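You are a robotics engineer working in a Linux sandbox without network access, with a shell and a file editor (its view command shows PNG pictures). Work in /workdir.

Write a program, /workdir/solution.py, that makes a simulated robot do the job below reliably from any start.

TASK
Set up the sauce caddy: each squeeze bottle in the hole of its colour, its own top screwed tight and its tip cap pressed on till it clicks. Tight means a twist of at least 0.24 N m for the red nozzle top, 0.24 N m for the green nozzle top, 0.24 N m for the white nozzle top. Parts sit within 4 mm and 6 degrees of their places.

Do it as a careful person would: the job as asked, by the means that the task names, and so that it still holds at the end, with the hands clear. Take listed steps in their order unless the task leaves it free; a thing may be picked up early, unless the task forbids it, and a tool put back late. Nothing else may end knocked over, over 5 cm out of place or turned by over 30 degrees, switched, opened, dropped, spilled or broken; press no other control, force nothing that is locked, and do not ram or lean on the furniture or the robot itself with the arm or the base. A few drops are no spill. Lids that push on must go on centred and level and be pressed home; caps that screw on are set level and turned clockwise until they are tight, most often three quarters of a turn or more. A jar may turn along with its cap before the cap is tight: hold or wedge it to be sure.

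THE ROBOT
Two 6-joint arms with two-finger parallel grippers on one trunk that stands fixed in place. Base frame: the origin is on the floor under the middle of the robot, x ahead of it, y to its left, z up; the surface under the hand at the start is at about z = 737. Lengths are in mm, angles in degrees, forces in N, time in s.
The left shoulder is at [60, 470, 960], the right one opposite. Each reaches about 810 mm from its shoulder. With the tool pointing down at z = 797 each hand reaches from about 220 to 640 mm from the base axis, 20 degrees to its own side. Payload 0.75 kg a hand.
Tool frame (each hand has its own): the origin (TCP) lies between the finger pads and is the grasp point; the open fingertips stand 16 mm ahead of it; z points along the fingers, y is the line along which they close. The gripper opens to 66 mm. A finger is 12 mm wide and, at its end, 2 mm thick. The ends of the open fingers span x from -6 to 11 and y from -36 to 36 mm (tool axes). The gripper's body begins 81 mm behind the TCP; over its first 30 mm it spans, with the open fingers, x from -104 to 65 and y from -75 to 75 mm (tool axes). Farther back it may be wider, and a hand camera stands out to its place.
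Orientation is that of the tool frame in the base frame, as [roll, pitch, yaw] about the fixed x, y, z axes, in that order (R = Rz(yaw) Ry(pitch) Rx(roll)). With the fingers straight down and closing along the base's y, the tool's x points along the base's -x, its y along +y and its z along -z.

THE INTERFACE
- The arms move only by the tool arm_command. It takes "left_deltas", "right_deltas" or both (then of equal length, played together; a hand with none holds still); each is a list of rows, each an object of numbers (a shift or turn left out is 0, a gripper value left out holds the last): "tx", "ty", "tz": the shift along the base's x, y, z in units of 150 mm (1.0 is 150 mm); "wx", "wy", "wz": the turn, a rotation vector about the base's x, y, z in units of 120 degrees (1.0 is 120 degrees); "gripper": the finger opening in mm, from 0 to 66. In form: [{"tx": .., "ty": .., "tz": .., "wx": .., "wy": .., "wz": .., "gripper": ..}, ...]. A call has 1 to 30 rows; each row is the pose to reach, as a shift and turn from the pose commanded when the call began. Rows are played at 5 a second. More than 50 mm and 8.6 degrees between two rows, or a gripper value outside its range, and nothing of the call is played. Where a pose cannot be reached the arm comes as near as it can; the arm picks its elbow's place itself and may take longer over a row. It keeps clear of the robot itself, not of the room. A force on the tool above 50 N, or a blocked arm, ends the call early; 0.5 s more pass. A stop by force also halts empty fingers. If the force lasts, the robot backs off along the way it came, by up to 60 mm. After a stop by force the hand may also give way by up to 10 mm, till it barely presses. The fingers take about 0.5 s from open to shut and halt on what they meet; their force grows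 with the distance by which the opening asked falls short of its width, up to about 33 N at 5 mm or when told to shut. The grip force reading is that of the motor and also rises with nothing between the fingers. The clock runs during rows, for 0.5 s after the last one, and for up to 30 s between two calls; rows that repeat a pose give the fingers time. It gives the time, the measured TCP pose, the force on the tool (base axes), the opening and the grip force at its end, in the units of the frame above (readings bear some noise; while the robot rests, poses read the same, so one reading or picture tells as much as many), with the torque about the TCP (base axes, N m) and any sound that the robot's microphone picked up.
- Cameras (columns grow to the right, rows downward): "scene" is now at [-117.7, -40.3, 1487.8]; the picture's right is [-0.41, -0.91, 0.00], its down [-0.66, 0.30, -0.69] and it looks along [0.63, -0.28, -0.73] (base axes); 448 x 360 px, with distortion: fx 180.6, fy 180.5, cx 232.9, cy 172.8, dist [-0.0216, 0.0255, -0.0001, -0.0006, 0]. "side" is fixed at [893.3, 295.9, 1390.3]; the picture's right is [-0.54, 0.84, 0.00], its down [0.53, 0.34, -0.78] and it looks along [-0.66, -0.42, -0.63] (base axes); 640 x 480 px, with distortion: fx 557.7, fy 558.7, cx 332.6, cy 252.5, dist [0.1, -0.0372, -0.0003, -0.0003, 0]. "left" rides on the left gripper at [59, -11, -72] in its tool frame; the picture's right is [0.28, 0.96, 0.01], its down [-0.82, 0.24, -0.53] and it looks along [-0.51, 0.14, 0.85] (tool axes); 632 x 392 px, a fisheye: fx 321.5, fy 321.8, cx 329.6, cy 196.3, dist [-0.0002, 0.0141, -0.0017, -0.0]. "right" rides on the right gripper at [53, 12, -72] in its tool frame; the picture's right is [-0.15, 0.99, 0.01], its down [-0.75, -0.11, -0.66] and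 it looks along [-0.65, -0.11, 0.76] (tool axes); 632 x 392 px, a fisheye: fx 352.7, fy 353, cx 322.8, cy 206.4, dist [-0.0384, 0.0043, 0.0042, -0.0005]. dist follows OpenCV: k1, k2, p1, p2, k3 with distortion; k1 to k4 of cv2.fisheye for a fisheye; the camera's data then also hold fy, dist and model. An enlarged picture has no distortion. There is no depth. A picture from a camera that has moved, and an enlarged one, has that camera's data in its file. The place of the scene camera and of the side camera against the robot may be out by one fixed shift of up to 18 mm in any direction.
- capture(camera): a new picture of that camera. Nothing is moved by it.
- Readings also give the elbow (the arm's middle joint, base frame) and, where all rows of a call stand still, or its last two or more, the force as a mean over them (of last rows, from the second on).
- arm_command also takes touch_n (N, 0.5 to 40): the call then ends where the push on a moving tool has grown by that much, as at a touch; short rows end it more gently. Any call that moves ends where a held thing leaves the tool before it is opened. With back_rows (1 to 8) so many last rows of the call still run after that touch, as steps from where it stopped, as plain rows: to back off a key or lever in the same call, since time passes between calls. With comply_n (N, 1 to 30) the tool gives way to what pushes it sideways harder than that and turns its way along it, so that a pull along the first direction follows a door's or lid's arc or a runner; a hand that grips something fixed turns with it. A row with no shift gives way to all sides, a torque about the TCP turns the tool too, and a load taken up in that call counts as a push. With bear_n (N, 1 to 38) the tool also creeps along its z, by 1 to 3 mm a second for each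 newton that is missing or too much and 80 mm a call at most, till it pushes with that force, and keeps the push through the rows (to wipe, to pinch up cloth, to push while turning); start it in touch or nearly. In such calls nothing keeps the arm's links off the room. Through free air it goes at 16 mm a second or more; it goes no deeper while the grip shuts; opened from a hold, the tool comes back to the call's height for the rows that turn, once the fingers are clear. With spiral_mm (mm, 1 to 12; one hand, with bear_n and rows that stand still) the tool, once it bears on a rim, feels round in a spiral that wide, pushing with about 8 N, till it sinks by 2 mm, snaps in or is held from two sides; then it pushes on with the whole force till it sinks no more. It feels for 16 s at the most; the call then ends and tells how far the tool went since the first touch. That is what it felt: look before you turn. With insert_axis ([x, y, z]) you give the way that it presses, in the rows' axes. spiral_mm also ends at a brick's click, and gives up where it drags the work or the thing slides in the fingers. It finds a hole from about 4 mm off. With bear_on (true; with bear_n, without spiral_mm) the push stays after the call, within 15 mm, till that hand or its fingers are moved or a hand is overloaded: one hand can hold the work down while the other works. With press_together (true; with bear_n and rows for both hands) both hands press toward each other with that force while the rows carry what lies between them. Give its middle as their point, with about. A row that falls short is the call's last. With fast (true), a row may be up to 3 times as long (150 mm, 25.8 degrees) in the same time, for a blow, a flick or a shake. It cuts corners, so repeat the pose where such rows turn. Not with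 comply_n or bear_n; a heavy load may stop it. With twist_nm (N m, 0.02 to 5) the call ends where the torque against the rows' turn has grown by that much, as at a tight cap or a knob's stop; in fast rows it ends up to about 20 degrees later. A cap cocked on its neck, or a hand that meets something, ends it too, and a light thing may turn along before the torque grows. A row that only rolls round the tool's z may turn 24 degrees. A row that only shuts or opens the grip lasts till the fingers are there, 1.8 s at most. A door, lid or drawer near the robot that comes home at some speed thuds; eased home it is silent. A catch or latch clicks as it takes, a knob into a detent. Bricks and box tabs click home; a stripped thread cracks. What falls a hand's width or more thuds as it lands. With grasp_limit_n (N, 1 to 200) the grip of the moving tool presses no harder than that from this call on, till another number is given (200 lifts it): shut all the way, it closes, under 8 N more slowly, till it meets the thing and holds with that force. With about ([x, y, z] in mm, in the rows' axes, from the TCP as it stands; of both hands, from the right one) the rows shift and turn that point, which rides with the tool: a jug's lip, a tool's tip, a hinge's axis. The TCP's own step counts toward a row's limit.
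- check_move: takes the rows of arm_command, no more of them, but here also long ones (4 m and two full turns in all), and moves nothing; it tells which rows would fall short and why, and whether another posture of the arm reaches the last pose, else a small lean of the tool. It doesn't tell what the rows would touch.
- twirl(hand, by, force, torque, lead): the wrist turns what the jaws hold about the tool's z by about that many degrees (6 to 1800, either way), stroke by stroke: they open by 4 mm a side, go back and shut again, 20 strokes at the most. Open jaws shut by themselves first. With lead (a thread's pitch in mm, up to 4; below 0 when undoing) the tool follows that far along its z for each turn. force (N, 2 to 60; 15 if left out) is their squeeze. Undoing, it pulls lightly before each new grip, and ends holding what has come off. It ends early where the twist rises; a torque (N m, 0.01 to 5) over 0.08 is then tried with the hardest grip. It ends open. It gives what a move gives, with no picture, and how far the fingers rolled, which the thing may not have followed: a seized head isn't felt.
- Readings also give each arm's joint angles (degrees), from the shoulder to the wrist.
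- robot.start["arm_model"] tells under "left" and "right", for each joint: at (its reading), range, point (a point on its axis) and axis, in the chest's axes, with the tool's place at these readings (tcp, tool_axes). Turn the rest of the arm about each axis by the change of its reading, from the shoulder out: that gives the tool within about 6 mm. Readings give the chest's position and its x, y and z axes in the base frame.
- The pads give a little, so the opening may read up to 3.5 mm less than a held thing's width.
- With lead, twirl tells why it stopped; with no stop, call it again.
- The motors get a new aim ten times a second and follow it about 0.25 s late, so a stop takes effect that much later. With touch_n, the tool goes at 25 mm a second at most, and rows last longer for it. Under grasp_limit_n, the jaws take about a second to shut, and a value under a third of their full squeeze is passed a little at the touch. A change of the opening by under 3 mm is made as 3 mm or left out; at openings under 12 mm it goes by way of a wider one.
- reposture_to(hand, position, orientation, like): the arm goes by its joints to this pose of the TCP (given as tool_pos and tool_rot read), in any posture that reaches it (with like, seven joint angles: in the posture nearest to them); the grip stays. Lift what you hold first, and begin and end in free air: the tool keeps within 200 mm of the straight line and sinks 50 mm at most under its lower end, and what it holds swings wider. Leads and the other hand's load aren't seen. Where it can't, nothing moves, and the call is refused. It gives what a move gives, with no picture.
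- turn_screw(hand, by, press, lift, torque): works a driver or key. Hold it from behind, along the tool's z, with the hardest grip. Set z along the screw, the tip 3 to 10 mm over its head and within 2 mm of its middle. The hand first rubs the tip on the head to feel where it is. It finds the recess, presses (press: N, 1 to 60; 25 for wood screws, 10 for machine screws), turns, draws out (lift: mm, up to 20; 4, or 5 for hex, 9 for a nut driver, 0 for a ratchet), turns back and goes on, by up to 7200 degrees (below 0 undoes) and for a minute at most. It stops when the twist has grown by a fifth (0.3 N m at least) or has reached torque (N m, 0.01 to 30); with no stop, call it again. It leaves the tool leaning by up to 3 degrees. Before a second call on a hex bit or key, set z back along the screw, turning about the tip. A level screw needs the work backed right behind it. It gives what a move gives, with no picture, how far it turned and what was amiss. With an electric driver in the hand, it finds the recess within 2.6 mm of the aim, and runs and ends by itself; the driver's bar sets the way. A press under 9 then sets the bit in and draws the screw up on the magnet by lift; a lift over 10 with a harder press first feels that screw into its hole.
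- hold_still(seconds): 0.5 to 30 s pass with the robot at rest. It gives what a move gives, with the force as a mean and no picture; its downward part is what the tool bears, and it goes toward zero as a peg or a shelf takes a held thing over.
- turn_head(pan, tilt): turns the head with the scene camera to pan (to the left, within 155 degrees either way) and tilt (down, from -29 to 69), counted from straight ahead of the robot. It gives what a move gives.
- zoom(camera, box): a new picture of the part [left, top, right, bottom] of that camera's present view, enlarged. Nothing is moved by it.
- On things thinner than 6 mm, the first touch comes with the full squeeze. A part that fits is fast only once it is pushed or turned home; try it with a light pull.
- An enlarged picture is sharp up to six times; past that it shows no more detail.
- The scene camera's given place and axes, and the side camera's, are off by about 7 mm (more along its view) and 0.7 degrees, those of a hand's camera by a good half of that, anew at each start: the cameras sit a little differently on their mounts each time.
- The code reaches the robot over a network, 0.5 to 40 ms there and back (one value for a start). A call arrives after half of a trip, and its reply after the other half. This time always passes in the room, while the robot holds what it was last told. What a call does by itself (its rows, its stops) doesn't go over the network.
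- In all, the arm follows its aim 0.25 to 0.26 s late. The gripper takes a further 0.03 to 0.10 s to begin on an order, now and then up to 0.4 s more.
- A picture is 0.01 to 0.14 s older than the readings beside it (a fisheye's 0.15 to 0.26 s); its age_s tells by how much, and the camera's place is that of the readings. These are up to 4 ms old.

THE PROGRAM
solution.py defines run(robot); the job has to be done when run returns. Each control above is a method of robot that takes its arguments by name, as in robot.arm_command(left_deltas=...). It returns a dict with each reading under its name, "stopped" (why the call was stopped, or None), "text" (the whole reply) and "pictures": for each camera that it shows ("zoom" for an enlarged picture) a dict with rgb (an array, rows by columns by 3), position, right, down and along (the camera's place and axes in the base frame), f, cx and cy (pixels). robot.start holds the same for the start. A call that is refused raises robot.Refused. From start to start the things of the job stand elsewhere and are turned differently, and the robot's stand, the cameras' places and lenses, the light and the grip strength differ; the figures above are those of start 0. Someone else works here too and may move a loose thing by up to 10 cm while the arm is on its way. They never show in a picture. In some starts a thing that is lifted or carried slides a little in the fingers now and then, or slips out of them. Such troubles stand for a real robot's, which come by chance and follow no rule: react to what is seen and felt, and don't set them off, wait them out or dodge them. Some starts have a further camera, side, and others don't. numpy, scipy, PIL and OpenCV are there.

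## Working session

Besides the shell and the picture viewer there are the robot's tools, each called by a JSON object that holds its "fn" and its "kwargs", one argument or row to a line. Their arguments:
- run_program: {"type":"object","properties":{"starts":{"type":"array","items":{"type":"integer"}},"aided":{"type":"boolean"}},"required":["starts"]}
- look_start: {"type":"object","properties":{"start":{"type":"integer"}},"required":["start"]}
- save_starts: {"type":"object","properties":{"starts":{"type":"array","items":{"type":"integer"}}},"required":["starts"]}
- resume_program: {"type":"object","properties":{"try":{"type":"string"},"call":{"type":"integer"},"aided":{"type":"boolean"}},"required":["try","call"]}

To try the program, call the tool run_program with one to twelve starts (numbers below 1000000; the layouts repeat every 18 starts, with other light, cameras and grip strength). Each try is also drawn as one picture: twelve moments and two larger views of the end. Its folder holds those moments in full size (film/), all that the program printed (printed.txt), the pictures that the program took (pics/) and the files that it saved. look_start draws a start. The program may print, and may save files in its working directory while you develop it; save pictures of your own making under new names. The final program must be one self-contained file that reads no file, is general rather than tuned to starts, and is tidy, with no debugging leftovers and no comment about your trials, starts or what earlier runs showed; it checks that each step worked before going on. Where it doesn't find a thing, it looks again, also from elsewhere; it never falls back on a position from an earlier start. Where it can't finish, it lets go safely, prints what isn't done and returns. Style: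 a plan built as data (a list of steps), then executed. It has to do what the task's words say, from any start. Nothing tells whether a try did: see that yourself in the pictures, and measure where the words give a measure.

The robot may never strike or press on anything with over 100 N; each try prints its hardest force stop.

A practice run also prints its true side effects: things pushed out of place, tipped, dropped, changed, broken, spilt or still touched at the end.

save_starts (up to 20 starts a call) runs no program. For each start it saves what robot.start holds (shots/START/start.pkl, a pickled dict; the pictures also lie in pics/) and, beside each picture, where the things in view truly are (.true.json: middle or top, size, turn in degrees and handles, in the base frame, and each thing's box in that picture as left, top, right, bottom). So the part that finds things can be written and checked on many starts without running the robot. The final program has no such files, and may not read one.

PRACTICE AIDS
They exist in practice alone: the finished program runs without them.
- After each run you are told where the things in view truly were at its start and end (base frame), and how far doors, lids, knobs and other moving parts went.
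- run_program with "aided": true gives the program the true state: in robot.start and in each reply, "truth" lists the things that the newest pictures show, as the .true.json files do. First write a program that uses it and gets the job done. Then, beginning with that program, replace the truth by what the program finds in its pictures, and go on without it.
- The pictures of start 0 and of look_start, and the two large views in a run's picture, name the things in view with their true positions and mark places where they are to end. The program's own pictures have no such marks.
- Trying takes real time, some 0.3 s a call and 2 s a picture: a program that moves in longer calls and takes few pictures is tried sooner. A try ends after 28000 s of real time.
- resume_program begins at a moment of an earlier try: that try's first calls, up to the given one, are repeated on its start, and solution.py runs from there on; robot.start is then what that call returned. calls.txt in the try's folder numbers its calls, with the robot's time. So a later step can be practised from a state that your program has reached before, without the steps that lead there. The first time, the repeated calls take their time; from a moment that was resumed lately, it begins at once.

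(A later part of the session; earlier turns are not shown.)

```bash
cd /workdir; cat dev/src/35_find.py dev/src/40_arm.py dev/src/70_plan.py
```

```text
# ---------------------------------------------------------------- finding things that may lie anywhere

COLOURS = "red", "green", "white"
BOARD = np.array([420.0, 150.0, 10.0])  # half its length, half its width, its thickness
RESTS = {BOTTLE: ([0], [90]), TOP: ([0], [123]), CAP: ([90], [0, 180])}  # usual and rare leans of the axis


def underside(shape, pose):
    """The height of the lowest point of a turned part."""
    return float((pose.p[2] + shape.h * pose.axis[2] - shape.r * norm(pose.axis[:2])).min())


def resting(shape, R, point):
    """The pose of a part that lies with given axes on a point."""
    pose = Pose(point - R @ shape.middle, R)
    return pose + (point[2] - underside(shape, pose)) * Z


def settled(shape, axis):
    """The axes of a part that has come to rest with its axis near a direction."""
    lean = min(sum(RESTS[shape], []), key=lambda lean: abs(lean - angle(axis, Z)))
    return rz(heading(axis)) @ ry(lean)


def level_grid(frame, half_x, half_y, step):
    xs, ys = (np.arange(-(half // step), half // step + 1) * step for half in (half_x, half_y))
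    return frame(np.dstack([*np.meshgrid(xs, ys), np.zeros((len(ys), len(xs)))]))


def support(board, point):
    """The point below on the board, or beside it on the table."""
    local = board.inv(point)
    return board([local[0], local[1], 0 if (np.abs(local[:2]) < BOARD[:2]).all() else -BOARD[2]])


def find_board(view, height):
    """The middle of the board's face, with y toward the far side, or None."""
    found, step = [], 4
    light = np.log(cv2.blur(view.rgb.astype(np.float32), (3, 3)) + 20)
    yellow = np.clip(light[..., 1] - light[..., 2], 0, 0.4)
    length, width = (2 * BOARD[:2] / step).astype(int)
    for yaw in range(-130, -49):
        grid = level_grid(Pose([440, 0, height], rz(yaw)), 720, 400, step)
        flat = view.sample(yellow, grid)
        inner, outer = (cv2.boxFilter(flat, -1, (length + rim, width + rim), normalize=False) for rim in (0, 10))
        core = cv2.boxFilter(flat, -1, (length - 10, width - 10), normalize=False)
        total = ((inner - core) - (outer - inner)) / (10 * (length + width))
        found.append((total.max(), Pose(grid.reshape(-1, 3)[total.argmax()], rz(yaw))))
    contrast, board = max(found, key=lambda item: item[0])
    return board if contrast > 0.05 else None


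def label_colours(view, pose):
    """The colours of the caddy's labels, in the order of its holes."""
    shares = [{colour: view.sample(view.colour(colour), level_grid(pose @ Pose(label), 28, 9, 3)).mean()
               for colour in COLOURS} for label in CADDY.LABELS]
    return max(permutations(COLOURS), key=lambda order: sum(share[colour] for share, colour in zip(shares, order)))


def find_caddy(view, board):
    """Looks for a row of three labels and fits the caddy there."""
    found, pitch = [], 14
    step = norm(CADDY.HOLES[1] - CADDY.HOLES[0]) / pitch
    for yaw in range(0, 180, 4):
        grid = level_grid(Pose(board([0, 0, CADDY.PLATE]), rz(yaw)), 450, 450, step)
        maps = [view.sample(view.colour(colour), grid) for colour in COLOURS]
        maps = [np.clip(cv2.blur(m, (9, 3)) - cv2.blur(m, (11, 9)), 0, 0.35) for m in maps]
        total = np.max([np.roll(a, pitch, 1) + b + np.roll(c, -pitch, 1) for a, b, c in permutations(maps)], 0)
        total *= (np.abs(board.inv(grid)[..., :2]) < BOARD[:2] + 30).all(-1)
        found.append((total.max(), yaw, grid.reshape(-1, 3)[total.argmax()]))
    fits = []
    for (_, yaw, label), flip in product(sorted(found, key=lambda item: -item[0])[:4], (0, 180)):
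        guess = Pose(label - rz(yaw + flip) @ CADDY.LABELS[1], rz(yaw + flip))
        part = view.part(guess(CADDY.middle), 200)
        if part:
            fits.append(locate(part, CADDY, None, guess, np.diag([25, 25, 100, 0.3, 0.3, 9]),
                               turns=[rz(a) for a in (0, -2, 2, -4, 4)]))
    return max(fits, key=lambda fit: fit.score, default=None)


def find_part(view, shape, colour, leans, board, others):
    """Tries a part all over the board and round it; gives the best (merit, fit)."""
    step, found, results = 56, [], []
    turns = [rz(yaw) @ ry(lean) for lean in leans for yaw in range(0, 360, 20 if lean % 180 else 360)]
    tint = view.colour(colour).copy()
    if colour == "white":  # a white bottle takes on the colour of the board below it
        tint = 1 - view.colour("red") - view.colour("green") if shape is BOTTLE else tint * view.rgb.min(2) / 200
    for other, pose in others:
        tint[view.outline(pose(other.hull))] = 0
    view.cache["tint"] = tint

    def likeliness(part, pose):
        inside = part.outline(pose(shape.hull))
        size = 2 * int(0.6 * shape.radius * part.scale(pose.p)) + 3
        outside = (cv2.dilate(np.uint8(inside), np.ones((size, size))) > 0) & ~inside
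        if not inside.any() or not outside.any():
            return 0.0
        own = part.cache["tint"][inside].mean() + 1e-3
        contrast = 1 if shape is BOTTLE else max(0, 1 - part.cache["tint"][outside].mean() / own)
        beyond = max(0, board.inv(pose(shape.middle))[1] - BOARD[1] - 20)
        return min(1, 1.5 * own) * contrast / (1 + (beyond / 30) ** 2)

    for cell in level_grid(board, BOARD[0] + 90, BOARD[1] + 75, step).reshape(-1, 3):
        guesses = [resting(shape, R, support(board, cell)) for R in turns]
        part = view.part(guesses[0](shape.middle), shape.size / 2 + 0.7 * step)
        if part and part.cache["tint"].max() > 0.3:
            found += [(score * likeliness(part, pose), pose)
                      for score, pose in match(part, shape, colour, guesses, 0.6 * step, others, keep=6)[0]]
    for _, pose in sorted(found, key=lambda item: -item[0]):
        middle, rise = view.project(pose(shape.middle)), pose(shape.middle)[2] - underside(shape, pose)
        foot = support(board, view.on_plane(middle, board.p[2] + rise))
        pose = resting(shape, pose.R, support(board, view.on_plane(middle, foot[2] + rise)))
        part = view.part(pose(shape.middle), shape.size / 2 + 20)
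        if len(results) < 6 and part and all(norm(pose.p - fit.pose.p) > 8 for _, fit in results):
            fit = locate(part, shape, colour, pose, np.diag([9, 9, 9, 16, 16, 36]), others)
            results.append((fit.score * min(1, fit.count / 40) * likeliness(part, fit.pose), fit))
    return max(results, key=lambda item: item[0], default=(0, None))


# ---------------------------------------------------------------- the arms

class Arm:
    """Kinematics and readings of one arm. A posture is six joint angles."""
    LOW, HIGH = np.array([-175, -104, 2, -175, -105, -175.0]), np.array([175, 70, 178, 175, 126, 175.0])
    SCATTER = np.array([0.05, 0.15, 0.14, 0.11, 0.13, 0.1])  # of where a joint stops
    STIFFNESS = np.array([43, 265, 227, 10, 37, 10.4])  # N m a radian
    UPPER, FORE, HAND = np.array([60, 0, 300.0]), 300.0, 199.7

    def __init__(self, side, start):
        self.side, self.sign = side, 1 if side == "left" else -1
        self.shoulder = np.array([60.0, 470.0 * self.sign, 960.0])
        self.signs = np.array([-self.sign, 1, 1, -self.sign, 1, -self.sign])
        self.lead = np.zeros(6)  # how far each motor's aim is ahead of its joint
        self.read(start)
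        self.lens = View(start["pictures"][side])
        self.mount = self.reading.inv @ self.lens.pose

    def read(self, reply):
        s = self.side
        self.reading = Pose(reply[s + "_tool_pos"], from_angles(*reply[s + "_tool_rot"]))
        self.opening = reply[s + "_grip_width"]
        self.q = np.delete(reply[s + "_joint angles"], 2) * self.signs
        slope, miss = self.slope(self.q), self.tool(self.q).gap(self.reading)
        self.q = self.q + np.linalg.solve(slope.T @ slope + np.eye(6), slope.T @ miss)

    def links(self, q):
        """Places and axes of the upper arm, the forearm and the tool, for one or many postures."""
        q = np.asarray(q, float).T
        upper = rz(q[0]) @ ry(q[1])
        fore = upper @ ry(q[2])
        tool = fore @ rz(q[3]) @ ry(q[4]) @ rz(q[5])
        elbow = self.shoulder + upper @ self.UPPER
        tcp = elbow + self.FORE * fore[..., 2] + self.HAND * tool[..., 2]
        return (self.shoulder + 0 * elbow, upper), (elbow, fore), (tcp, tool)

    def tool(self, q):
        return Pose(*self.links(q)[2])

    def slope(self, q, point=(0, 0, 0)):
        """How a point of the tool shifts and turns with each joint."""
        here = self.tool(q) @ Pose(point)
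        return np.array([here.gap(self.tool(q + 0.01 * e) @ Pose(point)) for e in np.eye(6)]).T / 0.01

    def postures(self, pose, margin=2.0):
        """The postures with the elbow up that bring the tool to a pose."""
        wrist = pose.p - self.HAND * pose.axis - self.shoulder
        far, upper, kink = norm(wrist), norm(self.UPPER), angle(self.UPPER, Z)
        if not 120 < far < upper + self.FORE - 1.5 * margin:
            return []
        bend = math.degrees(math.acos((far ** 2 - upper ** 2 - self.FORE ** 2) / (2 * upper * self.FORE)))
        rise = math.degrees(math.acos((far ** 2 + upper ** 2 - self.FORE ** 2) / (2 * upper * far)))
        arm = [heading(wrist), angle(wrist, Z) - rise - kink, bend + kink]
        M = (rz(arm[0]) @ ry(arm[1] + arm[2])).T @ pose.R
        roll, pitch, spin = heading(M[:, 2]), angle(M[:, 2], Z), heading([-M[2, 0], M[2, 1]])
        both = np.r_[arm, roll, pitch, spin], np.r_[arm, wrap(roll + 180), -pitch, wrap(spin + 180)]
        return [q for q in both if (q > self.LOW + margin).all() and (q < self.HIGH - margin).all()]

    def nearest(self, pose, q, margin=0.5):
        return min(self.postures(pose, margin), key=lambda other: np.abs(other - q).sum(), default=None)

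    def softness(self, q):
        """How far gravity pulls each joint off its aim, and how far the aim must lead to overcome friction."""
        (_, upper), (elbow, fore), (tcp, tool) = self.links(q)
        near, wrist, hand = (np.array([elbow, elbow + self.FORE * fore[:, 2], tcp - 90 * tool[:, 2]])
                             - self.shoulder) @ rz(q[0])[:, 0]
        lever = np.cross(tool[:, 2], -Z) @ fore
        droop = [0, (1.27 * near + 2.3 * hand) / 1000, 1.33 * (hand - near) / 1000, 0.37 * lever[2],
                 0.12 * lever @ rz(q[3])[:, 1], 0]
        return np.array(droop), np.array([0.13, 0.4 + abs(near + wrist + 0.35 * hand) / 1050, 0.38, 0.1, 0.2, 0.14])

    def strain(self, q, force):
        """How far the aims must lead for the tool to push with a force."""
        return np.degrees(np.degrees(self.slope(q)[:3].T) @ force / 1000 / self.STIFFNESS)

    @property
    def aim(self):
        return self.q + self.lead - self.softness(self.q)[0]

    def aims(self, path):
        """What to tell the motors so that the joints follow a path in spite of gravity and friction."""
        aims, last, lead = [self.aim], self.q, self.lead
        for q in path:
            droop, band = self.softness(q)
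            ahead = np.where(np.abs(q - last) > 0.02, band * np.sign(q - last), lead)
            if len(aims) == 1 and np.abs(ahead - lead).max() > 0.5:
                aims.append(aims[0] + ahead - lead)
            aims.append(q + ahead - droop)
            last, lead = q, ahead
        return aims

    def note_move(self, before, aim):
        """Keeps track of the leads: a joint that went the way it was led is at the edge of its band."""
        droop, band = self.softness(self.q)
        lead = aim + droop - self.q
        self.lead = np.where((self.q - before) * np.sign(lead) > 0.15, band * np.sign(lead), np.clip(lead, -band, band))


# ---------------------------------------------------------------- room to move

class Solid:
    """A box, or a cylinder about z, between two corners in some frame."""

    def __init__(self, frame, low, high, round_=False, pad=0.0):
        self.pose = frame @ Pose(np.add(low, high) / 2)
        self.half, self.round = np.abs(np.subtract(high, low)) / 2 + pad, round_

    def distance(self, points):
        local = np.abs((points - self.pose.p) @ self.pose.R)
        over = local - self.half
        if self.round:
            over[..., 0], over[..., 1] = np.hypot(local[..., 0], local[..., 1]) - self.half[0], -1e3
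        return np.linalg.norm(np.maximum(over, 0), axis=-1) + np.minimum(over.max(-1), 0)


def skin(low, high, spacing):
    """Points all over the surface of a box."""
    grid = np.array(list(product(*[np.linspace(a, b, int((b - a) / spacing) + 2) for a, b in zip(low, high)])))
    return grid[((grid == low) | (grid == high)).any(1)]


class Planner(Rig):
    """Finds postures and ways that keep the arms clear of everything."""
    BODY = [((-42, -76, -120), (32, 76, -78)), ((-112, -24, -138), (-42, 24, -92)), ((32, -26, -110), (68, 26, -60)),
            ((-36, -38, -224), (36, 38, -120))]
    FOREARM = (-30, -34, -30), (30, 34, 300)
    STAND = [((-260, -620, 0), (186, 620, 838), False), ((-270, -40, 830), (-190, 40, 1500), True),
             ((-30, 380, 830), (150, 560, 1010), True), ((-30, -560, 830), (150, -380, 1010), True)]
    BODY_POINTS, FOREARM_POINTS = np.vstack([skin(*box, 30) for box in BODY]), skin(*FOREARM, 45)
    FINGER_POINTS = np.linspace(Fingers.CORNERS[:-1], Fingers.CORNERS[1:], 3).reshape(-1, 3)

    def __init__(self, robot):
        super().__init__(robot)
        self.furniture = [Solid(Pose(), (140, -900, 0), (1000, 900, TABLE_HEIGHT + 165))]
        self.chance, self.whim = np.random.default_rng(0), 0.0  # the whim varies the choices after a failure
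        self.caution = 0.0  # more room round the things, for plans that are made in advance
        self.home = {arm: arm.postures(Pose([300, 430 * arm.sign, 1130], pointing(-10 * arm.sign, 0)))[0]
                     for arm in self.arms}

    def carried(self, thing, item):
        return thing is item or thing.parent is item or (isinstance(thing.parent, Thing)
                                                         and self.carried(thing.parent, item))

    @contextmanager
    def cautious(self):
        self.caution = 3.5
        try:
            yield
        finally:
            self.caution = 0.0

    def held(self, arm):
        return next((thing for thing in self.things if thing.parent is arm), None)

    def idle(self):
        return [arm for arm in self.arms if not self.held(arm)]

    def arm_solids(self, arm, q, opening):
        _, fore, tool = (Pose(*link) for link in arm.links(q))
        solids = [Solid(tool, *box, pad=self.caution) for box in self.BODY] + [Solid(fore, *self.FOREARM)]
        for i, side in product(range(3), ([1, 1, 1], [1, -1, 1])):
            corners = (np.vstack(Fingers.CORNERS[i:i + 2]) + Y * opening / 2) * side
            solids.append(Solid(tool, corners.min(0), corners.max(0)))
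        return solids

    def obstacles(self, arm, without=()):
        """All that the arm could run into, but for some things (with what they carry) or the other arm."""
        solids = [Solid(Pose(), *solid, pad=self.caution) for solid in self.STAND] + self.furniture
        for thing in self.things:
            if thing.known and not any(self.carried(thing, item) for item in (arm, *without)):
                pad = self.caution + 3 * (thing.parent is self.floor and not thing.inspected and thing.shape is not CADDY)
                solids += [Solid(self.pose(thing), *solid, pad=pad) for solid in thing.shape.solids]
        for other in self.arms:
            if other is not arm and other not in without:
                solids += self.arm_solids(other, self.posture(other), other.opening)
        return solids

    def load(self, arm):
        """Points on what the hand holds, in its own frame."""
        return np.vstack([np.zeros((0, 3))] + [(self.pose(arm).inv @ self.pose(thing))(thing.shape.hull)
                                               for thing in self.things if thing.known and self.carried(thing, arm)])

    def room(self, arm, postures, solids, opening=None, load=()):
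        """For each posture, how near the arm and its load come to any of the solids."""
        finger = self.FINGER_POINTS + Y * (arm.opening if opening is None else opening) / 2
        hand = np.vstack([self.BODY_POINTS, finger, finger * [1, -1, 1], np.reshape(load, (-1, 3))])
        _, fore, tool = arm.links(np.atleast_2d(postures))
        points = np.concatenate([local @ R.transpose(0, 2, 1) + p[:, None]
                                 for local, (p, R) in ((hand, tool), (self.FOREARM_POINTS, fore))], 1)
        least = np.full(len(points), 60.0)
        for solid in solids:
            near = solid.distance(tool[0] - 90 * tool[1][..., 2]) < 330
            near |= solid.distance(fore[0] + 150 * fore[1][..., 2]) < 230
            if near.any():
                least[near] = np.minimum(least[near], solid.distance(points[near]).min(1))
        return least

    def options(self, arm, pose, margin=6.0):
        """The usable postures for a pose, each with a measure of how awkward it is."""
        return [(q, max(0, 22 - abs(q[4])) + max(0, abs(q[3]) - 60) / 8 + max(0, abs(q[5]) - 100) / 15
                 + max(0, 42 - q[2]) / 2)
                for q in arm.postures(pose, margin) if abs(q[3]) < 110 and abs(q[4]) > 10]

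    def sweep(self, arm, start, goal):
        """Postures from one to another. The wrist passes its straight position only with the forearm unrolled."""
        stops, path = [start, goal], []
        if start[4] * goal[4] < 0:
            for pitch in np.clip([start[4], goal[4]], -16, 16):
                q = start + (goal - start) * (pitch - start[4]) / (goal[4] - start[4])
                stops.insert(-1, q + (q[3] - self.error(arm)[3]) * np.array([0, 0, 0, -1, 0, 1]))
        for a, b in zip(stops, stops[1:]):
            path += list(np.linspace(a, b, math.ceil(np.abs((b - a) / [2.5, 2.5, 3.5, 6, 6, 7]).max()) + 1)[1:])
        return path

    def route(self, arm, goal, wanted=30.0):
        """Postures on a way to the goal that keeps `wanted` clear, or as nearly as its ends allow."""
        start, solids, load = self.posture(arm), self.obstacles(arm), self.load(arm)
        ends = self.room(arm, [start, goal], solids, load=load)
        low, high = np.min([start, goal, arm.LOW + 15], 0), np.max([start, goal, arm.HIGH - 15], 0)
        rise = np.array([0, -1, 0, 0, 1, 0])
        ways = [[start + a * rise, goal + b * rise]
                for a, b in sorted(product((0, 7, 15, 25), repeat=2), key=sum)]
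        ways += [[start + a * rise, self.home[arm], goal + b * rise] for a, b in product((0, 10, 25), repeat=2)]
        ways += [[q + self.chance.normal(size=6) * [10, 8, 12, 10, 15, 15] + 12 * rise for q in (start, goal)]
                 for _ in range(60)]
        best = -math.inf, None
        for vias in ways:
            path = [start]
            for q in [*np.clip(vias, low, high), goal]:
                path += self.sweep(arm, path[-1], q)
            tcp = arm.links(path)[2][0]
            needed = np.minimum(wanted, np.minimum(*[end - 3 + 0.15 * np.linalg.norm(tcp - tcp[i], axis=1)
                                                     for end, i in zip(ends, (0, -1))]))
            spare = ((self.room(arm, path, solids, load=load) - needed) / np.maximum(needed, 6)).min()
            best = max(best, (spare, path), key=lambda item: item[0])
            if spare >= 0:
                break
        if best[0] < -0.5:
            raise Trouble(f"the {arm.side} arm finds no clear way")
        return best[1][1:] or [goal]

    def travel(self, arm, goal):
        reply = self.follow(arm, self.route(arm, goal))
        if np.abs(self.posture(arm) - goal).max() > 12 and not reply["stopped"]:
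            q = goal - self.error(arm)
            reply = self.call("reposture_to", hand=arm.side, position=list(arm.tool(q).p),
                              orientation=to_angles(arm.tool(q).R), like=list(np.insert(q * arm.signs, 2, 0)))
            arm.lead = np.zeros(6)
        if not reply["stopped"] and 5 < norm(self.pose(arm).p - arm.tool(goal).p) < 50:
            reply = self.follow(arm, [goal])
        if reply["stopped"] or norm(self.pose(arm).p - arm.tool(goal).p) > 25:
            raise Trouble(f"the {arm.side} arm was held up on its way")

    def parked(self, arm):
        return np.abs(self.posture(arm) - self.home[arm]).max() < 10

    def park(self, arm):
        if not self.parked(arm):
            self.travel(arm, self.home[arm])

    def make_room(self, arm):
        """Parks the other arm unless it holds something."""
        if not self.held(self.other(arm)):
            self.park(self.other(arm))

    def choose(self, arm, candidates, solids, opening, least=3.0, load=(), near=None):
        """Of (cost, poses in a row) the cheapest that can be passed with room to spare: (cost, postures) or None."""
        ranked = []
        for cost, poses in candidates:
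            for q, awkward in self.options(arm, poses[0]):
                detour = 0 if near is None else np.abs(q - near).sum() / 25
                ranked.append((cost + awkward + detour + self.whim * self.chance.random(), q, poses))
        best = None
        for cost, q, poses in sorted(ranked, key=lambda item: item[0]):
            if best and cost >= best[0]:
                break
            row = [q]
            for pose in poses[1:]:
                row.append(arm.nearest(pose, row[-1], 5))
                if row[-1] is None or np.abs(row[-1] - row[-2]).max() > 50:
                    break
            else:
                between = np.linspace(row[:-1] or row, row[1:] or row, 4).reshape(-1, 6)
                room = self.room(arm, between, solids, opening, load).min()
                cost += max(0, least + 12 - room) * 1.5 + sum(max(0, 42 - q[2]) / 2 for q in row[1:2])
                if room >= least and (not best or cost < best[0]):
                    best = cost, row
        return best
```

```bash
cd /workdir; cat dev/src/75_survey.py dev/src/80_hand.py
```

```text
# ---------------------------------------------------------------- keeping track of the things

Kit = namedtuple("Kit", "bottle top cap")
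HOLE_DEPTH = CADDY.PLATE - CADDY.FLOOR


class Surveyor(Planner):
    """Finds the things, first from afar and then from near."""

    def __init__(self, robot):
        super().__init__(robot)
        self.board, self.caddy, self.holes = None, Thing("caddy", CADDY), {}
        self.kits = {colour: Kit(Thing(f"{colour} bottle", BOTTLE, colour), Thing(f"{colour} top", TOP, colour),
                                 Thing(f"{colour} cap", CAP, colour)) for colour in COLOURS}
        self.things = [self.caddy] + [thing for things in zip(*self.kits.values()) for thing in things]

    def middle(self, thing):
        return self.pose(thing)(thing.shape.middle)

    def nearest_arm(self, point):
        return min(self.arms, key=lambda arm: norm(point - arm.shoulder))

    def hole(self, bottle):
        return self.pose(self.caddy) @ Pose(self.holes[bottle.colour])

    def in_hole(self, bottle, height):
        """Whether a bottle stands in its hole with its foot at most that high over the plate."""
        pose = self.hole(bottle).inv @ self.pose(bottle)
        return norm(pose.p[:2]) < 5 and angle(pose.axis, Z) < 6 and pose.p[2] < height

    def stowed(self, bottle):
        return bottle.known and not isinstance(bottle.parent, Arm) and self.in_hole(bottle, 5 - HOLE_DEPTH)

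    def panorama(self, pan=0.0, tilt=52.0):
        self.call("turn_head", pan=pan, tilt=tilt)
        self.head = View(self.robot.capture(camera="scene")["pictures"]["scene"])
        points = np.array(list(product((320, 570), (-390, 0, 390), [self.pose(self.floor).p[2] + 20])))
        return View.stitched([self.picture(None, point, 0.25 * norm(point - self.head.eye)) for point in points])

    def survey(self, pan=0.0):
        """Looks at everything with the scene camera, and seeks afresh what has left its place."""
        view = self.panorama(pan)
        if self.board is None:
            self.furnish(view)
        for thing in self.things:
            if not thing.fastened and not (thing.known and self.confirm(view, thing)):
                self.seek(view, thing)
        self.furnish(view)
        return view

    def furnish(self, view):
        """Sets up the table, the board and the space behind it, where the leaflet may stand."""
        view.pose, floor = self.camera(view.arm), self.pose(self.floor)
        board = find_board(view, floor.p[2]) or self.board
        if board is None:
            raise Trouble("the board is not in sight")
        self.board = board = floor @ Pose((floor.inv(board.p)) * [1, 1, 0], rz(heading(board.R[:, 0])))
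        self.furniture = [Solid(board, (-2000, -230, -100), (2000, 1000, -BOARD[2] - 5)),
                          Solid(board, (-BOARD[0], -BOARD[1], -50), (*BOARD[:2], -5))]
        back = board @ Pose([0, BOARD[1] + 20, -BOARD[2]], axis_turn(1, 2, -20))
        walls = [Solid(back, (x, 0, 0), (x + 70, 200, 300)) for x in range(-350, 350, 70)]
        self.furniture += [wall for wall in walls
                           if all(wall.distance(self.middle(thing)) > 20 for thing in self.things if thing.known)]

    def confirm(self, view, thing):
        """Whether a wide picture shows a thing where it should be."""
        view.pose = self.camera(view.arm)
        part = view.part(self.middle(thing), thing.shape.reach + 40)
        self.unsettle(thing, 1, 0.5)
        return part and self.check(part, thing)

    def seek(self, view, thing):
        """Looks for a thing all over a wide picture; gives whether it is there."""
        view.pose = self.camera(view.arm)
        if thing is self.caddy:
            fit = find_caddy(view, self.board)
            if fit is None or fit.score < 0.55:
                return False
            self.holes = dict(zip(label_colours(view, fit.pose), CADDY.HOLES))
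            middle = view.on_plane(view.project(fit.pose(CADDY.middle)), self.board.p[2] + CADDY.PLATE)
            pose, spread = Pose(middle - CADDY.middle, rz(heading(fit.pose.R[:, 0]))), [40, 40, 0.5, 0.1, 0.1, 4]
        else:
            others = [(other.shape, self.pose(other)) for other in self.things
                      if other.known and not self.carried(other, thing) and (other.shape, thing.shape) != (CADDY, BOTTLE)]
            merit, fit = 0, None
            for leans in RESTS[thing.shape]:
                if merit < (0.5 if thing.shape is BOTTLE else 0.35):
                    merit, fit = max((merit, fit), find_part(view, thing.shape, thing.colour, leans, self.board, others),
                                     key=lambda item: item[0])
            if merit < (0.45 if thing.known else 0.22):
                return False
            pose, spread = self.rest_of(view, thing.shape, fit.pose)
        self.place(thing, self.floor, self.pose(self.floor).inv @ pose, spread)
        thing.inspected = False
        part = view.part(self.middle(thing), thing.shape.reach + 12)
        if not (part and self.check(part, thing, least=0.3, spread=4)):
            self.place(thing, self.floor, self.pose(self.floor).inv @ pose, np.minimum(spread, [8, 8, 8, 20, 20, 20]))
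        return True

    def rest_of(self, view, shape, seen):
        """How a part that was seen from afar lies on what is below it, and how surely."""
        R, middle = settled(shape, seen.axis), seen(shape.middle)
        for _ in range(3):
            pose = resting(shape, R, support(self.board, middle))
            middle = view.on_plane(view.project(seen(shape.middle)), pose(shape.middle)[2])
        if abs((np.abs(self.board.inv(middle)[:2]) - BOARD[:2]).max()) < 14:
            return pose, [40, 40, 5, 8, 8, 20]
        return pose, [40, 40, 1, 1, 1, 20]

    def face(self, arm, point, distances, headings, rolls, clear):
        """Takes an arm's camera to where it sees a point; gives whether it could."""
        ahead, candidates = heading(point - arm.shoulder), []
        for far, off, roll, tilt in product(distances, headings, rolls, range(0, 70, 10)):
            R = pointing(ahead + off, tilt, roll)
            cost = tilt / 10 + abs(off - headings[0]) / 10 + (far - distances[0]) / 20
            candidates.append((cost, [Pose(point - R @ (arm.mount.p + far * unit([-0.4, 0, 1])), R)]))
        way = self.choose(arm, candidates, self.obstacles(arm), 66, clear, near=self.posture(arm))
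        if way:
            self.travel(arm, way[1][0])
        return bool(way)

    def calibrate(self, arm):
        """Learns an arm's errors from its own fingers and from views of the caddy."""
        self.make_room(arm)
        self.grip(arm, 40)
        seen, fingers = 0, False
        for off, roll in (0, 180), (-35, -80), (35, 80), (0, 0), (-20, 130), (20, -130):
            if seen < 3 and self.face(arm, self.middle(self.caddy), (280, 340, 400), (off, off - 15, off + 15), [roll], 45):
                seen += bool(self.sight(arm, self.caddy))
                fingers = fingers or self.sight_fingers(arm)
        if seen < 2:
            self.caddy.known = False
            raise Trouble(f"the {arm.side} camera doesn't find the caddy")

    def search(self, thing):
        """Looks for a thing from above, place by place, with the hands' cameras."""
        for along in sorted((-300, -100, 100, 300), key=lambda along: along * (1 if thing.shape is BOTTLE else -1)):
            point = self.board([along, 0, 0])
            arm = self.nearest_arm(point)
            self.make_room(arm)
            if self.face(arm, point, (330, 380), (0, -30, 30), (0, 180), 45) and self.seek(self.picture(arm), thing):
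                return
        raise Trouble(f"the {thing.name} is nowhere to be seen")

    def inspect(self, thing):
        """Finds from near how a part lies, and for a cap which of its ends is open."""
        arm = self.nearest_arm(self.middle(thing))
        self.make_room(arm)
        self.grip(arm, 66)
        if not self.face(arm, self.middle(thing), (170, 210, 260), (0, -30, 30, -60, 60), (0, 180), 25):
            raise Trouble(f"the {thing.name} is out of reach")
        view = self.picture(arm, self.middle(thing), thing.shape.reach + 15)
        pose, doubt = self.pose(thing), np.diag([16, 16, 9, 25, 25, 100])
        lying = angle(pose.axis, Z) > 45
        choices = [[rz(a + b) for b in range(0, 90, 15)] for a in range(0, 360, 90)] if lying else [None]
        fit = max((locate(view, thing.shape, thing.colour, pose, doubt, self.covers(thing), turns)
                   for turns in choices), key=lambda fit: fit.score * min(1, fit.count / 40))
        for pose, spread in self.rest_of(view, thing.shape, fit.pose), (fit.pose, [3] * 6):
            self.place(thing, self.floor, self.pose(self.floor).inv @ pose, np.minimum(spread, 5))
            if self.check(view, thing, least=max(0.42, 0.85 * fit.score)):
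                thing.inspected = True
                return
        self.lose(thing)

    def find_again(self, arm, thing, shift=1.5, tilt=1.0):
        """Measures a thing that should not have moved much."""
        for slack in 1, 4:
            self.unsettle(thing, slack * shift, slack * tilt)
            if self.sight(arm, thing):
                return
        self.lose(thing)

    def find_whole(self, arm, part, slack):
        """Measures a bottle, which may have shifted and leant, by one of its parts."""
        bottle = self.kits[part.colour].bottle
        for factor in 1, 5:
            self.unsettle(bottle, factor * slack, factor * slack)
            self.unsettle(part, 0.3 * (factor - 1), factor - 1)
            if self.sight(arm, part):
                return
        self.lose(part)

    def lose(self, thing):
        thing.known = thing.fastened or isinstance(thing.parent, Arm)
        raise Trouble(f"the {thing.name} is not where it should be")


# ---------------------------------------------------------------- taking and putting

# heights and tilts of the fingers on the part, the point of the tool that goes there, and the openings
Grip = namedtuple("Grip", "heights tilts point opening release widths force")
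GRIPS = {BOTTLE: Grip((98, 85, 70), (40, 20, 55, 70, 82, 0), (1.5, 0, 0), 66, 62, (44, 56), 200),
         TOP: Grip((8,), (0, 20, 35, 60, 85), (3, 0, 10), 62, 55, (40, 48), 22),
         CAP: Grip((10,), (90, 75, 60, 45), (3.2, 0, 10), 26, 24, (10, 20), 25)}
Way = namedtuple("Way", "cost arm postures")
LIFT = 25.0


def hold_at(shape, height, R):
    """The tool in the frame of a part that it holds."""
    return Pose(height * Z, R) @ Pose(np.negative(GRIPS[shape].point))


def spins(pose, hold, step=10):
    """The tool poses that hold a round thing in one way, all about its axis."""
    level = pose @ Pose(R=rz(heading((X if abs(pose.axis[2]) > 0.95 else -Z) @ pose.R)))
    return [level @ Pose(R=rz(spin)) @ hold for spin in range(0, 360, step)]


def lowest_tip(tool, opening):
    tips = Fingers.CORNERS[-1] + Y * opening / 2
    return tool(np.r_[tips, tips * [1, -1, 1]])[:, 2].min()


def ground(height):
    return Solid(Pose(), (-3000, -3000, 0), (3000, 3000, height - 3))


def backed(tool, distance):
    return tool + -distance * tool.axis


def withdrawn(tool, shape):
    return backed(tool, 18 + 1.2 * shape.radius) + 12 * Z


def cheapest(ways):
    return min(filter(None, ways), key=lambda way: way[0], default=None)


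class Handler(Surveyor):
    """Takes things and puts them down."""

    def hull(self, thing):
        """Points on a thing and on what it carries, in its own frame."""
        return np.vstack([(self.pose(thing).inv @ self.pose(part))(part.shape.hull)
                          for part in self.things if part.known and self.carried(part, thing)])

    def holds(self, thing, any_way=False):
        """The ways to hold a thing, as (cost, tool in the thing's frame); `any_way` adds those that can't fit it."""
        grip, hull = GRIPS[thing.shape], self.hull(thing)
        holds = [(i + 3 * j, hold_at(thing.shape, height, pointing(0, tilt, roll)))
                 for (i, height), (j, tilt), roll in product(enumerate(grip.heights), enumerate(grip.tilts), (0, 180))]
        if any_way and thing.shape is CAP:
            holds += [(10, hold_at(CAP, 9, pointing(0, tilt, roll))) for tilt in (0, 25, 110, 135, 170) for roll in (0, 180)]
            holds += [(15, hold_at(CAP, 9, pointing(0, 90, roll))) for roll in (90, -90)]
        return [(cost, hold) for cost, hold in holds if min(Solid(hold, *box).distance(hull).min() for box in self.BODY) > 8]

    def reach_for(self, arm, shape, pose, hold, solids):
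        """The best way to come up to a part, close on it and lift it: (cost, postures) or None."""
        opening, floor, candidates = GRIPS[shape].opening, underside(shape, pose), []
        for tool in spins(pose, hold):
            short = max(0, floor + 1.2 - lowest_tip(tool, opening))
            if short < max(0, -4 * tool.axis[2]) + 1e-6:
                tool = backed(tool, short / max(-tool.axis[2], 0.1))
                candidates.append((3 * short + 40 * abs(tool.R[2, 1]),
                                   [withdrawn(tool, shape), tool, tool + LIFT * Z]))
        return self.choose(arm, candidates, solids + [ground(floor)], opening)

    def bring_to(self, arm, shape, hold, seat, depth, solids, near=None):
        """The best way to bring a held part over its seat, lower it and draw back: (cost, postures) or None."""
        candidates = [(40 * abs(tool.R[2, 1]), [tool + (depth + LIFT) * Z, tool, withdrawn(tool, shape)])
                      for tool in spins(seat, hold)]
        return self.choose(arm, candidates, solids, GRIPS[shape].release, near=near)

    def ways(self, arm, thing, seat=None, depth=0.0, any_way=False, more=(), without=()):
        """The ways in which an arm can take a thing and then bring it to a seat."""
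        solids = self.obstacles(arm, [thing, *self.idle(), *without]) + list(more)
        for cost, hold in self.holds(thing, any_way):
            there = self.reach_for(arm, thing.shape, self.pose(thing), hold, solids)
            on = there and (self.bring_to(arm, thing.shape, hold, seat, depth, solids, there[1][1]) if seat else there)
            if on:
                yield Way(cost + there[0] + on[0], arm, there[1])

    def take(self, thing, way):
        """Closes a hand on a thing."""
        arm, grip, planned, middle = way.arm, GRIPS[thing.shape], self.pose(thing), self.middle(thing)
        self.make_room(arm)
        self.grip(arm, grip.opening)
        self.travel(arm, way.postures[0])
        self.find_again(arm, thing)
        now, shift = self.pose(thing), self.middle(thing) - middle
        if norm(shift) > 15:
            raise Trouble(f"the {thing.name} has moved")
        goal = arm.tool(way.postures[1]).turned(swing(planned.axis, now.axis), middle) + shift
        goal = goal + max(0, underside(thing.shape, now) + 1.2 - lowest_tip(goal, grip.opening)) * Z
        self.glide(arm, backed(goal, 3), step=10)
        self.settle(arm, goal, 1.0, 1.2, 1.5)
        self.relax(arm)
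        self.grip(arm, 0, grasp_limit_n=grip.force)
        self.expect_width(arm, thing)
        self.hand_over(thing, arm, 1.5, 3)

    def feels(self, arm, thing):
        """Whether the fingers stand as far apart as the thing is wide."""
        least, most = GRIPS[thing.shape].widths
        return least < arm.opening < most

    def expect_width(self, arm, thing):
        if not self.feels(arm, thing):
            raise Trouble(f"the {thing.name} is not between the fingers")

    def check_hold(self, arm, thing):
        """Measures how a thing sits in the fingers; gives how far it has slid."""
        self.expect_width(arm, thing)
        before = self.belief[thing]
        self.find_again(arm, thing, 1, 2)
        return norm(self.belief[thing].p - before.p) + angle(self.belief[thing].axis, before.axis)

    def fetch(self, thing, arms, seat, depth=0.0, any_way=False):
        """Takes a thing and brings it over a seat; gives the arm that did it, or None if none of them can."""
        way = cheapest(way for arm in arms for way in self.ways(arm, thing, seat, depth, any_way))
        if way:
            self.take(thing, way)
            self.lift(way.arm, thing)
            self.carry(way.arm, thing, seat, depth)
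            return way.arm

    def lift(self, arm, thing):
        """Raises a held thing clear of what it stood on or in."""
        local = self.pose(self.caddy).inv(self.pose(thing).p)
        depth = max(0, CADDY.PLATE - local[2]) if (np.abs(local[:2]) < (125, 45)).all() else 0
        self.glide(arm, self.pose(arm) + (depth + LIFT) * Z, step=12)
        self.check_hold(arm, thing)

    def carry(self, arm, thing, seat, depth):
        """Brings a held thing over a seat."""
        for _ in range(3):
            way = self.bring_to(arm, thing.shape, self.belief[thing].inv, seat + 2 * Z, depth, self.obstacles(arm),
                                self.posture(arm))
            if way is None:
                break
            self.travel(arm, way[1][0])
            if self.check_hold(arm, thing) < 10:
                return
        raise Trouble(f"the {thing.name} sits badly in the fingers")

    def carrying(self, thing, place, axis):
        """The tool pose that brings a held thing's origin to a place and its axis into a direction."""
        pose = self.pose(thing)
        return self.pose(thing.parent).turned(swing(pose.axis, axis), pose.p) + (place - pose.p)

    def let_go(self, thing, parent):
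        """Opens the hand and draws it back."""
        arm = thing.parent
        self.hand_over(thing, parent, 1, 1.5)
        self.relax(arm, max(GRIPS[thing.shape].release, arm.opening + 8), grasp_limit_n=200)
        self.glide(arm, withdrawn(self.pose(arm), thing.shape), step=12)

    def leave(self, thing):
        """Lets go of a thing that stands or lies on the board."""
        arm, pose = thing.parent, self.pose(thing)
        self.let_go(thing, self.floor)
        pose = resting(thing.shape, settled(thing.shape, pose.axis), support(self.board, pose(thing.shape.middle)))
        self.place(thing, self.floor, self.pose(self.floor).inv @ pose, [5, 5, 0.5, 0.3, 0.3, 10])
        return arm

    def set_down(self, thing, seat):
        """Lowers a thing that is held over a place on the board, and leaves it there."""
        arm = thing.parent
        self.glide(arm, self.carrying(thing, seat.p + 6 * Z, seat.axis))
        self.settle(arm, self.carrying(thing, seat.p + 4 * Z, seat.axis), 4, 2, 1.5, Z, self.belief[thing].p, tries=2)
        gap = underside(thing.shape, self.pose(thing)) - underside(thing.shape, seat)
        self.glide(arm, self.pose(arm) + -(gap + 1.5) * Z, step=3)
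        self.find_again(self.leave(thing), thing, 0.3, 0.2)

    def free_places(self, thing, cost):
        """Places on the board with room round them, the cheapest first."""
        points = level_grid(self.board, BOARD[0] - 35, BOARD[1] - 35, 22).reshape(-1, 3)
        room = np.min([Solid(self.pose(other), *solid).distance(points + 10 * Z) for other in self.things
                       if other.known and not self.carried(other, thing) for solid in other.shape.solids], 0)
        ranked = [(cost(point) + max(0, 110 - space) / 8 + self.whim * self.chance.random(), point)
                  for point, space in zip(points, room) if space > thing.shape.radius + 22]
        return [point for total, point in sorted(ranked, key=lambda item: item[0]) if total < math.inf]

    def seat_at(self, thing, point, arm):
        """How a part is best left at a point: upright, or a cap on its side as the arm meets it now."""
        if thing.shape is not CAP:
            return Pose(point, self.board.R)
        swivel = heading(point - arm.shoulder) - heading(self.middle(thing) - arm.shoulder)
        return resting(CAP, rz(heading(self.pose(thing).axis) + swivel) @ ry(90), point)

    def takers(self, thing, without=()):
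        return [arm for arm in self.arms if next(self.ways(arm, thing, any_way=True, without=without), None)]

    def get_at(self, thing):
        """The arms that can take a thing. What lies in their way is looked at from near, and moved if need be."""
        arms = self.takers(thing)
        others = [other for other in self.things[1:] if other.known and other.parent is self.floor and other is not thing]
        for other in sorted(others, key=lambda other: norm(self.middle(other) - self.middle(thing)))[:3]:
            if not arms and self.takers(thing, [other]):
                self.inspect(other)
                if not self.takers(thing) and self.takers(other):
                    self.shift(other, self.nearest_arm(self.middle(other)))
                arms = self.takers(thing)
        if not arms:
            raise Trouble(f"neither hand can get at the {thing.name}")
        return arms

    def shift(self, thing, toward):
        """Moves a thing to a free place where an arm takes it with ease."""
        if not thing.inspected and thing.shape is not BOTTLE:
            self.inspect(thing)
        arms = self.get_at(thing)

        def cost(point):
            spans = {arm: norm((point - arm.shoulder)[:2]) for arm in self.arms}
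            return abs(spans[toward] - 420) / 20 + max(0, 900 - spans[self.other(toward)]) / 15 \
                + min((max(0, spans[arm] - 570) / 5 for arm in arms), default=0)

        for point, arm in product(self.free_places(thing, cost)[:40], arms):
            seat = self.seat_at(thing, point, arm)
            if self.fetch(thing, [arm], seat, any_way=True):
                return self.set_down(thing, seat)
        raise Trouble(f"there is no place to move the {thing.name} to")

    def put_away(self, thing):
        """Frees the hand that holds a thing."""
        arm = thing.parent
        if arm.opening < 4:
            self.hand_over(thing, self.floor)
            thing.known = False
        elif underside(thing.shape, self.board.inv @ self.pose(thing)) < 4:
            self.leave(thing)
        else:
            self.glide(arm, self.pose(arm) + 15 * Z)
            self.lift(arm, thing)
            for point in self.free_places(thing, lambda point: norm(point - self.middle(thing)) / 20)[:60]:
                seat = self.seat_at(thing, point, arm)
                if self.bring_to(arm, thing.shape, self.belief[thing].inv, seat + 2 * Z, 0, self.obstacles(arm)):
                    self.carry(arm, thing, seat, 0)
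                    return self.set_down(thing, seat)
            raise Trouble(f"there is no place to put the {thing.name} down")
```

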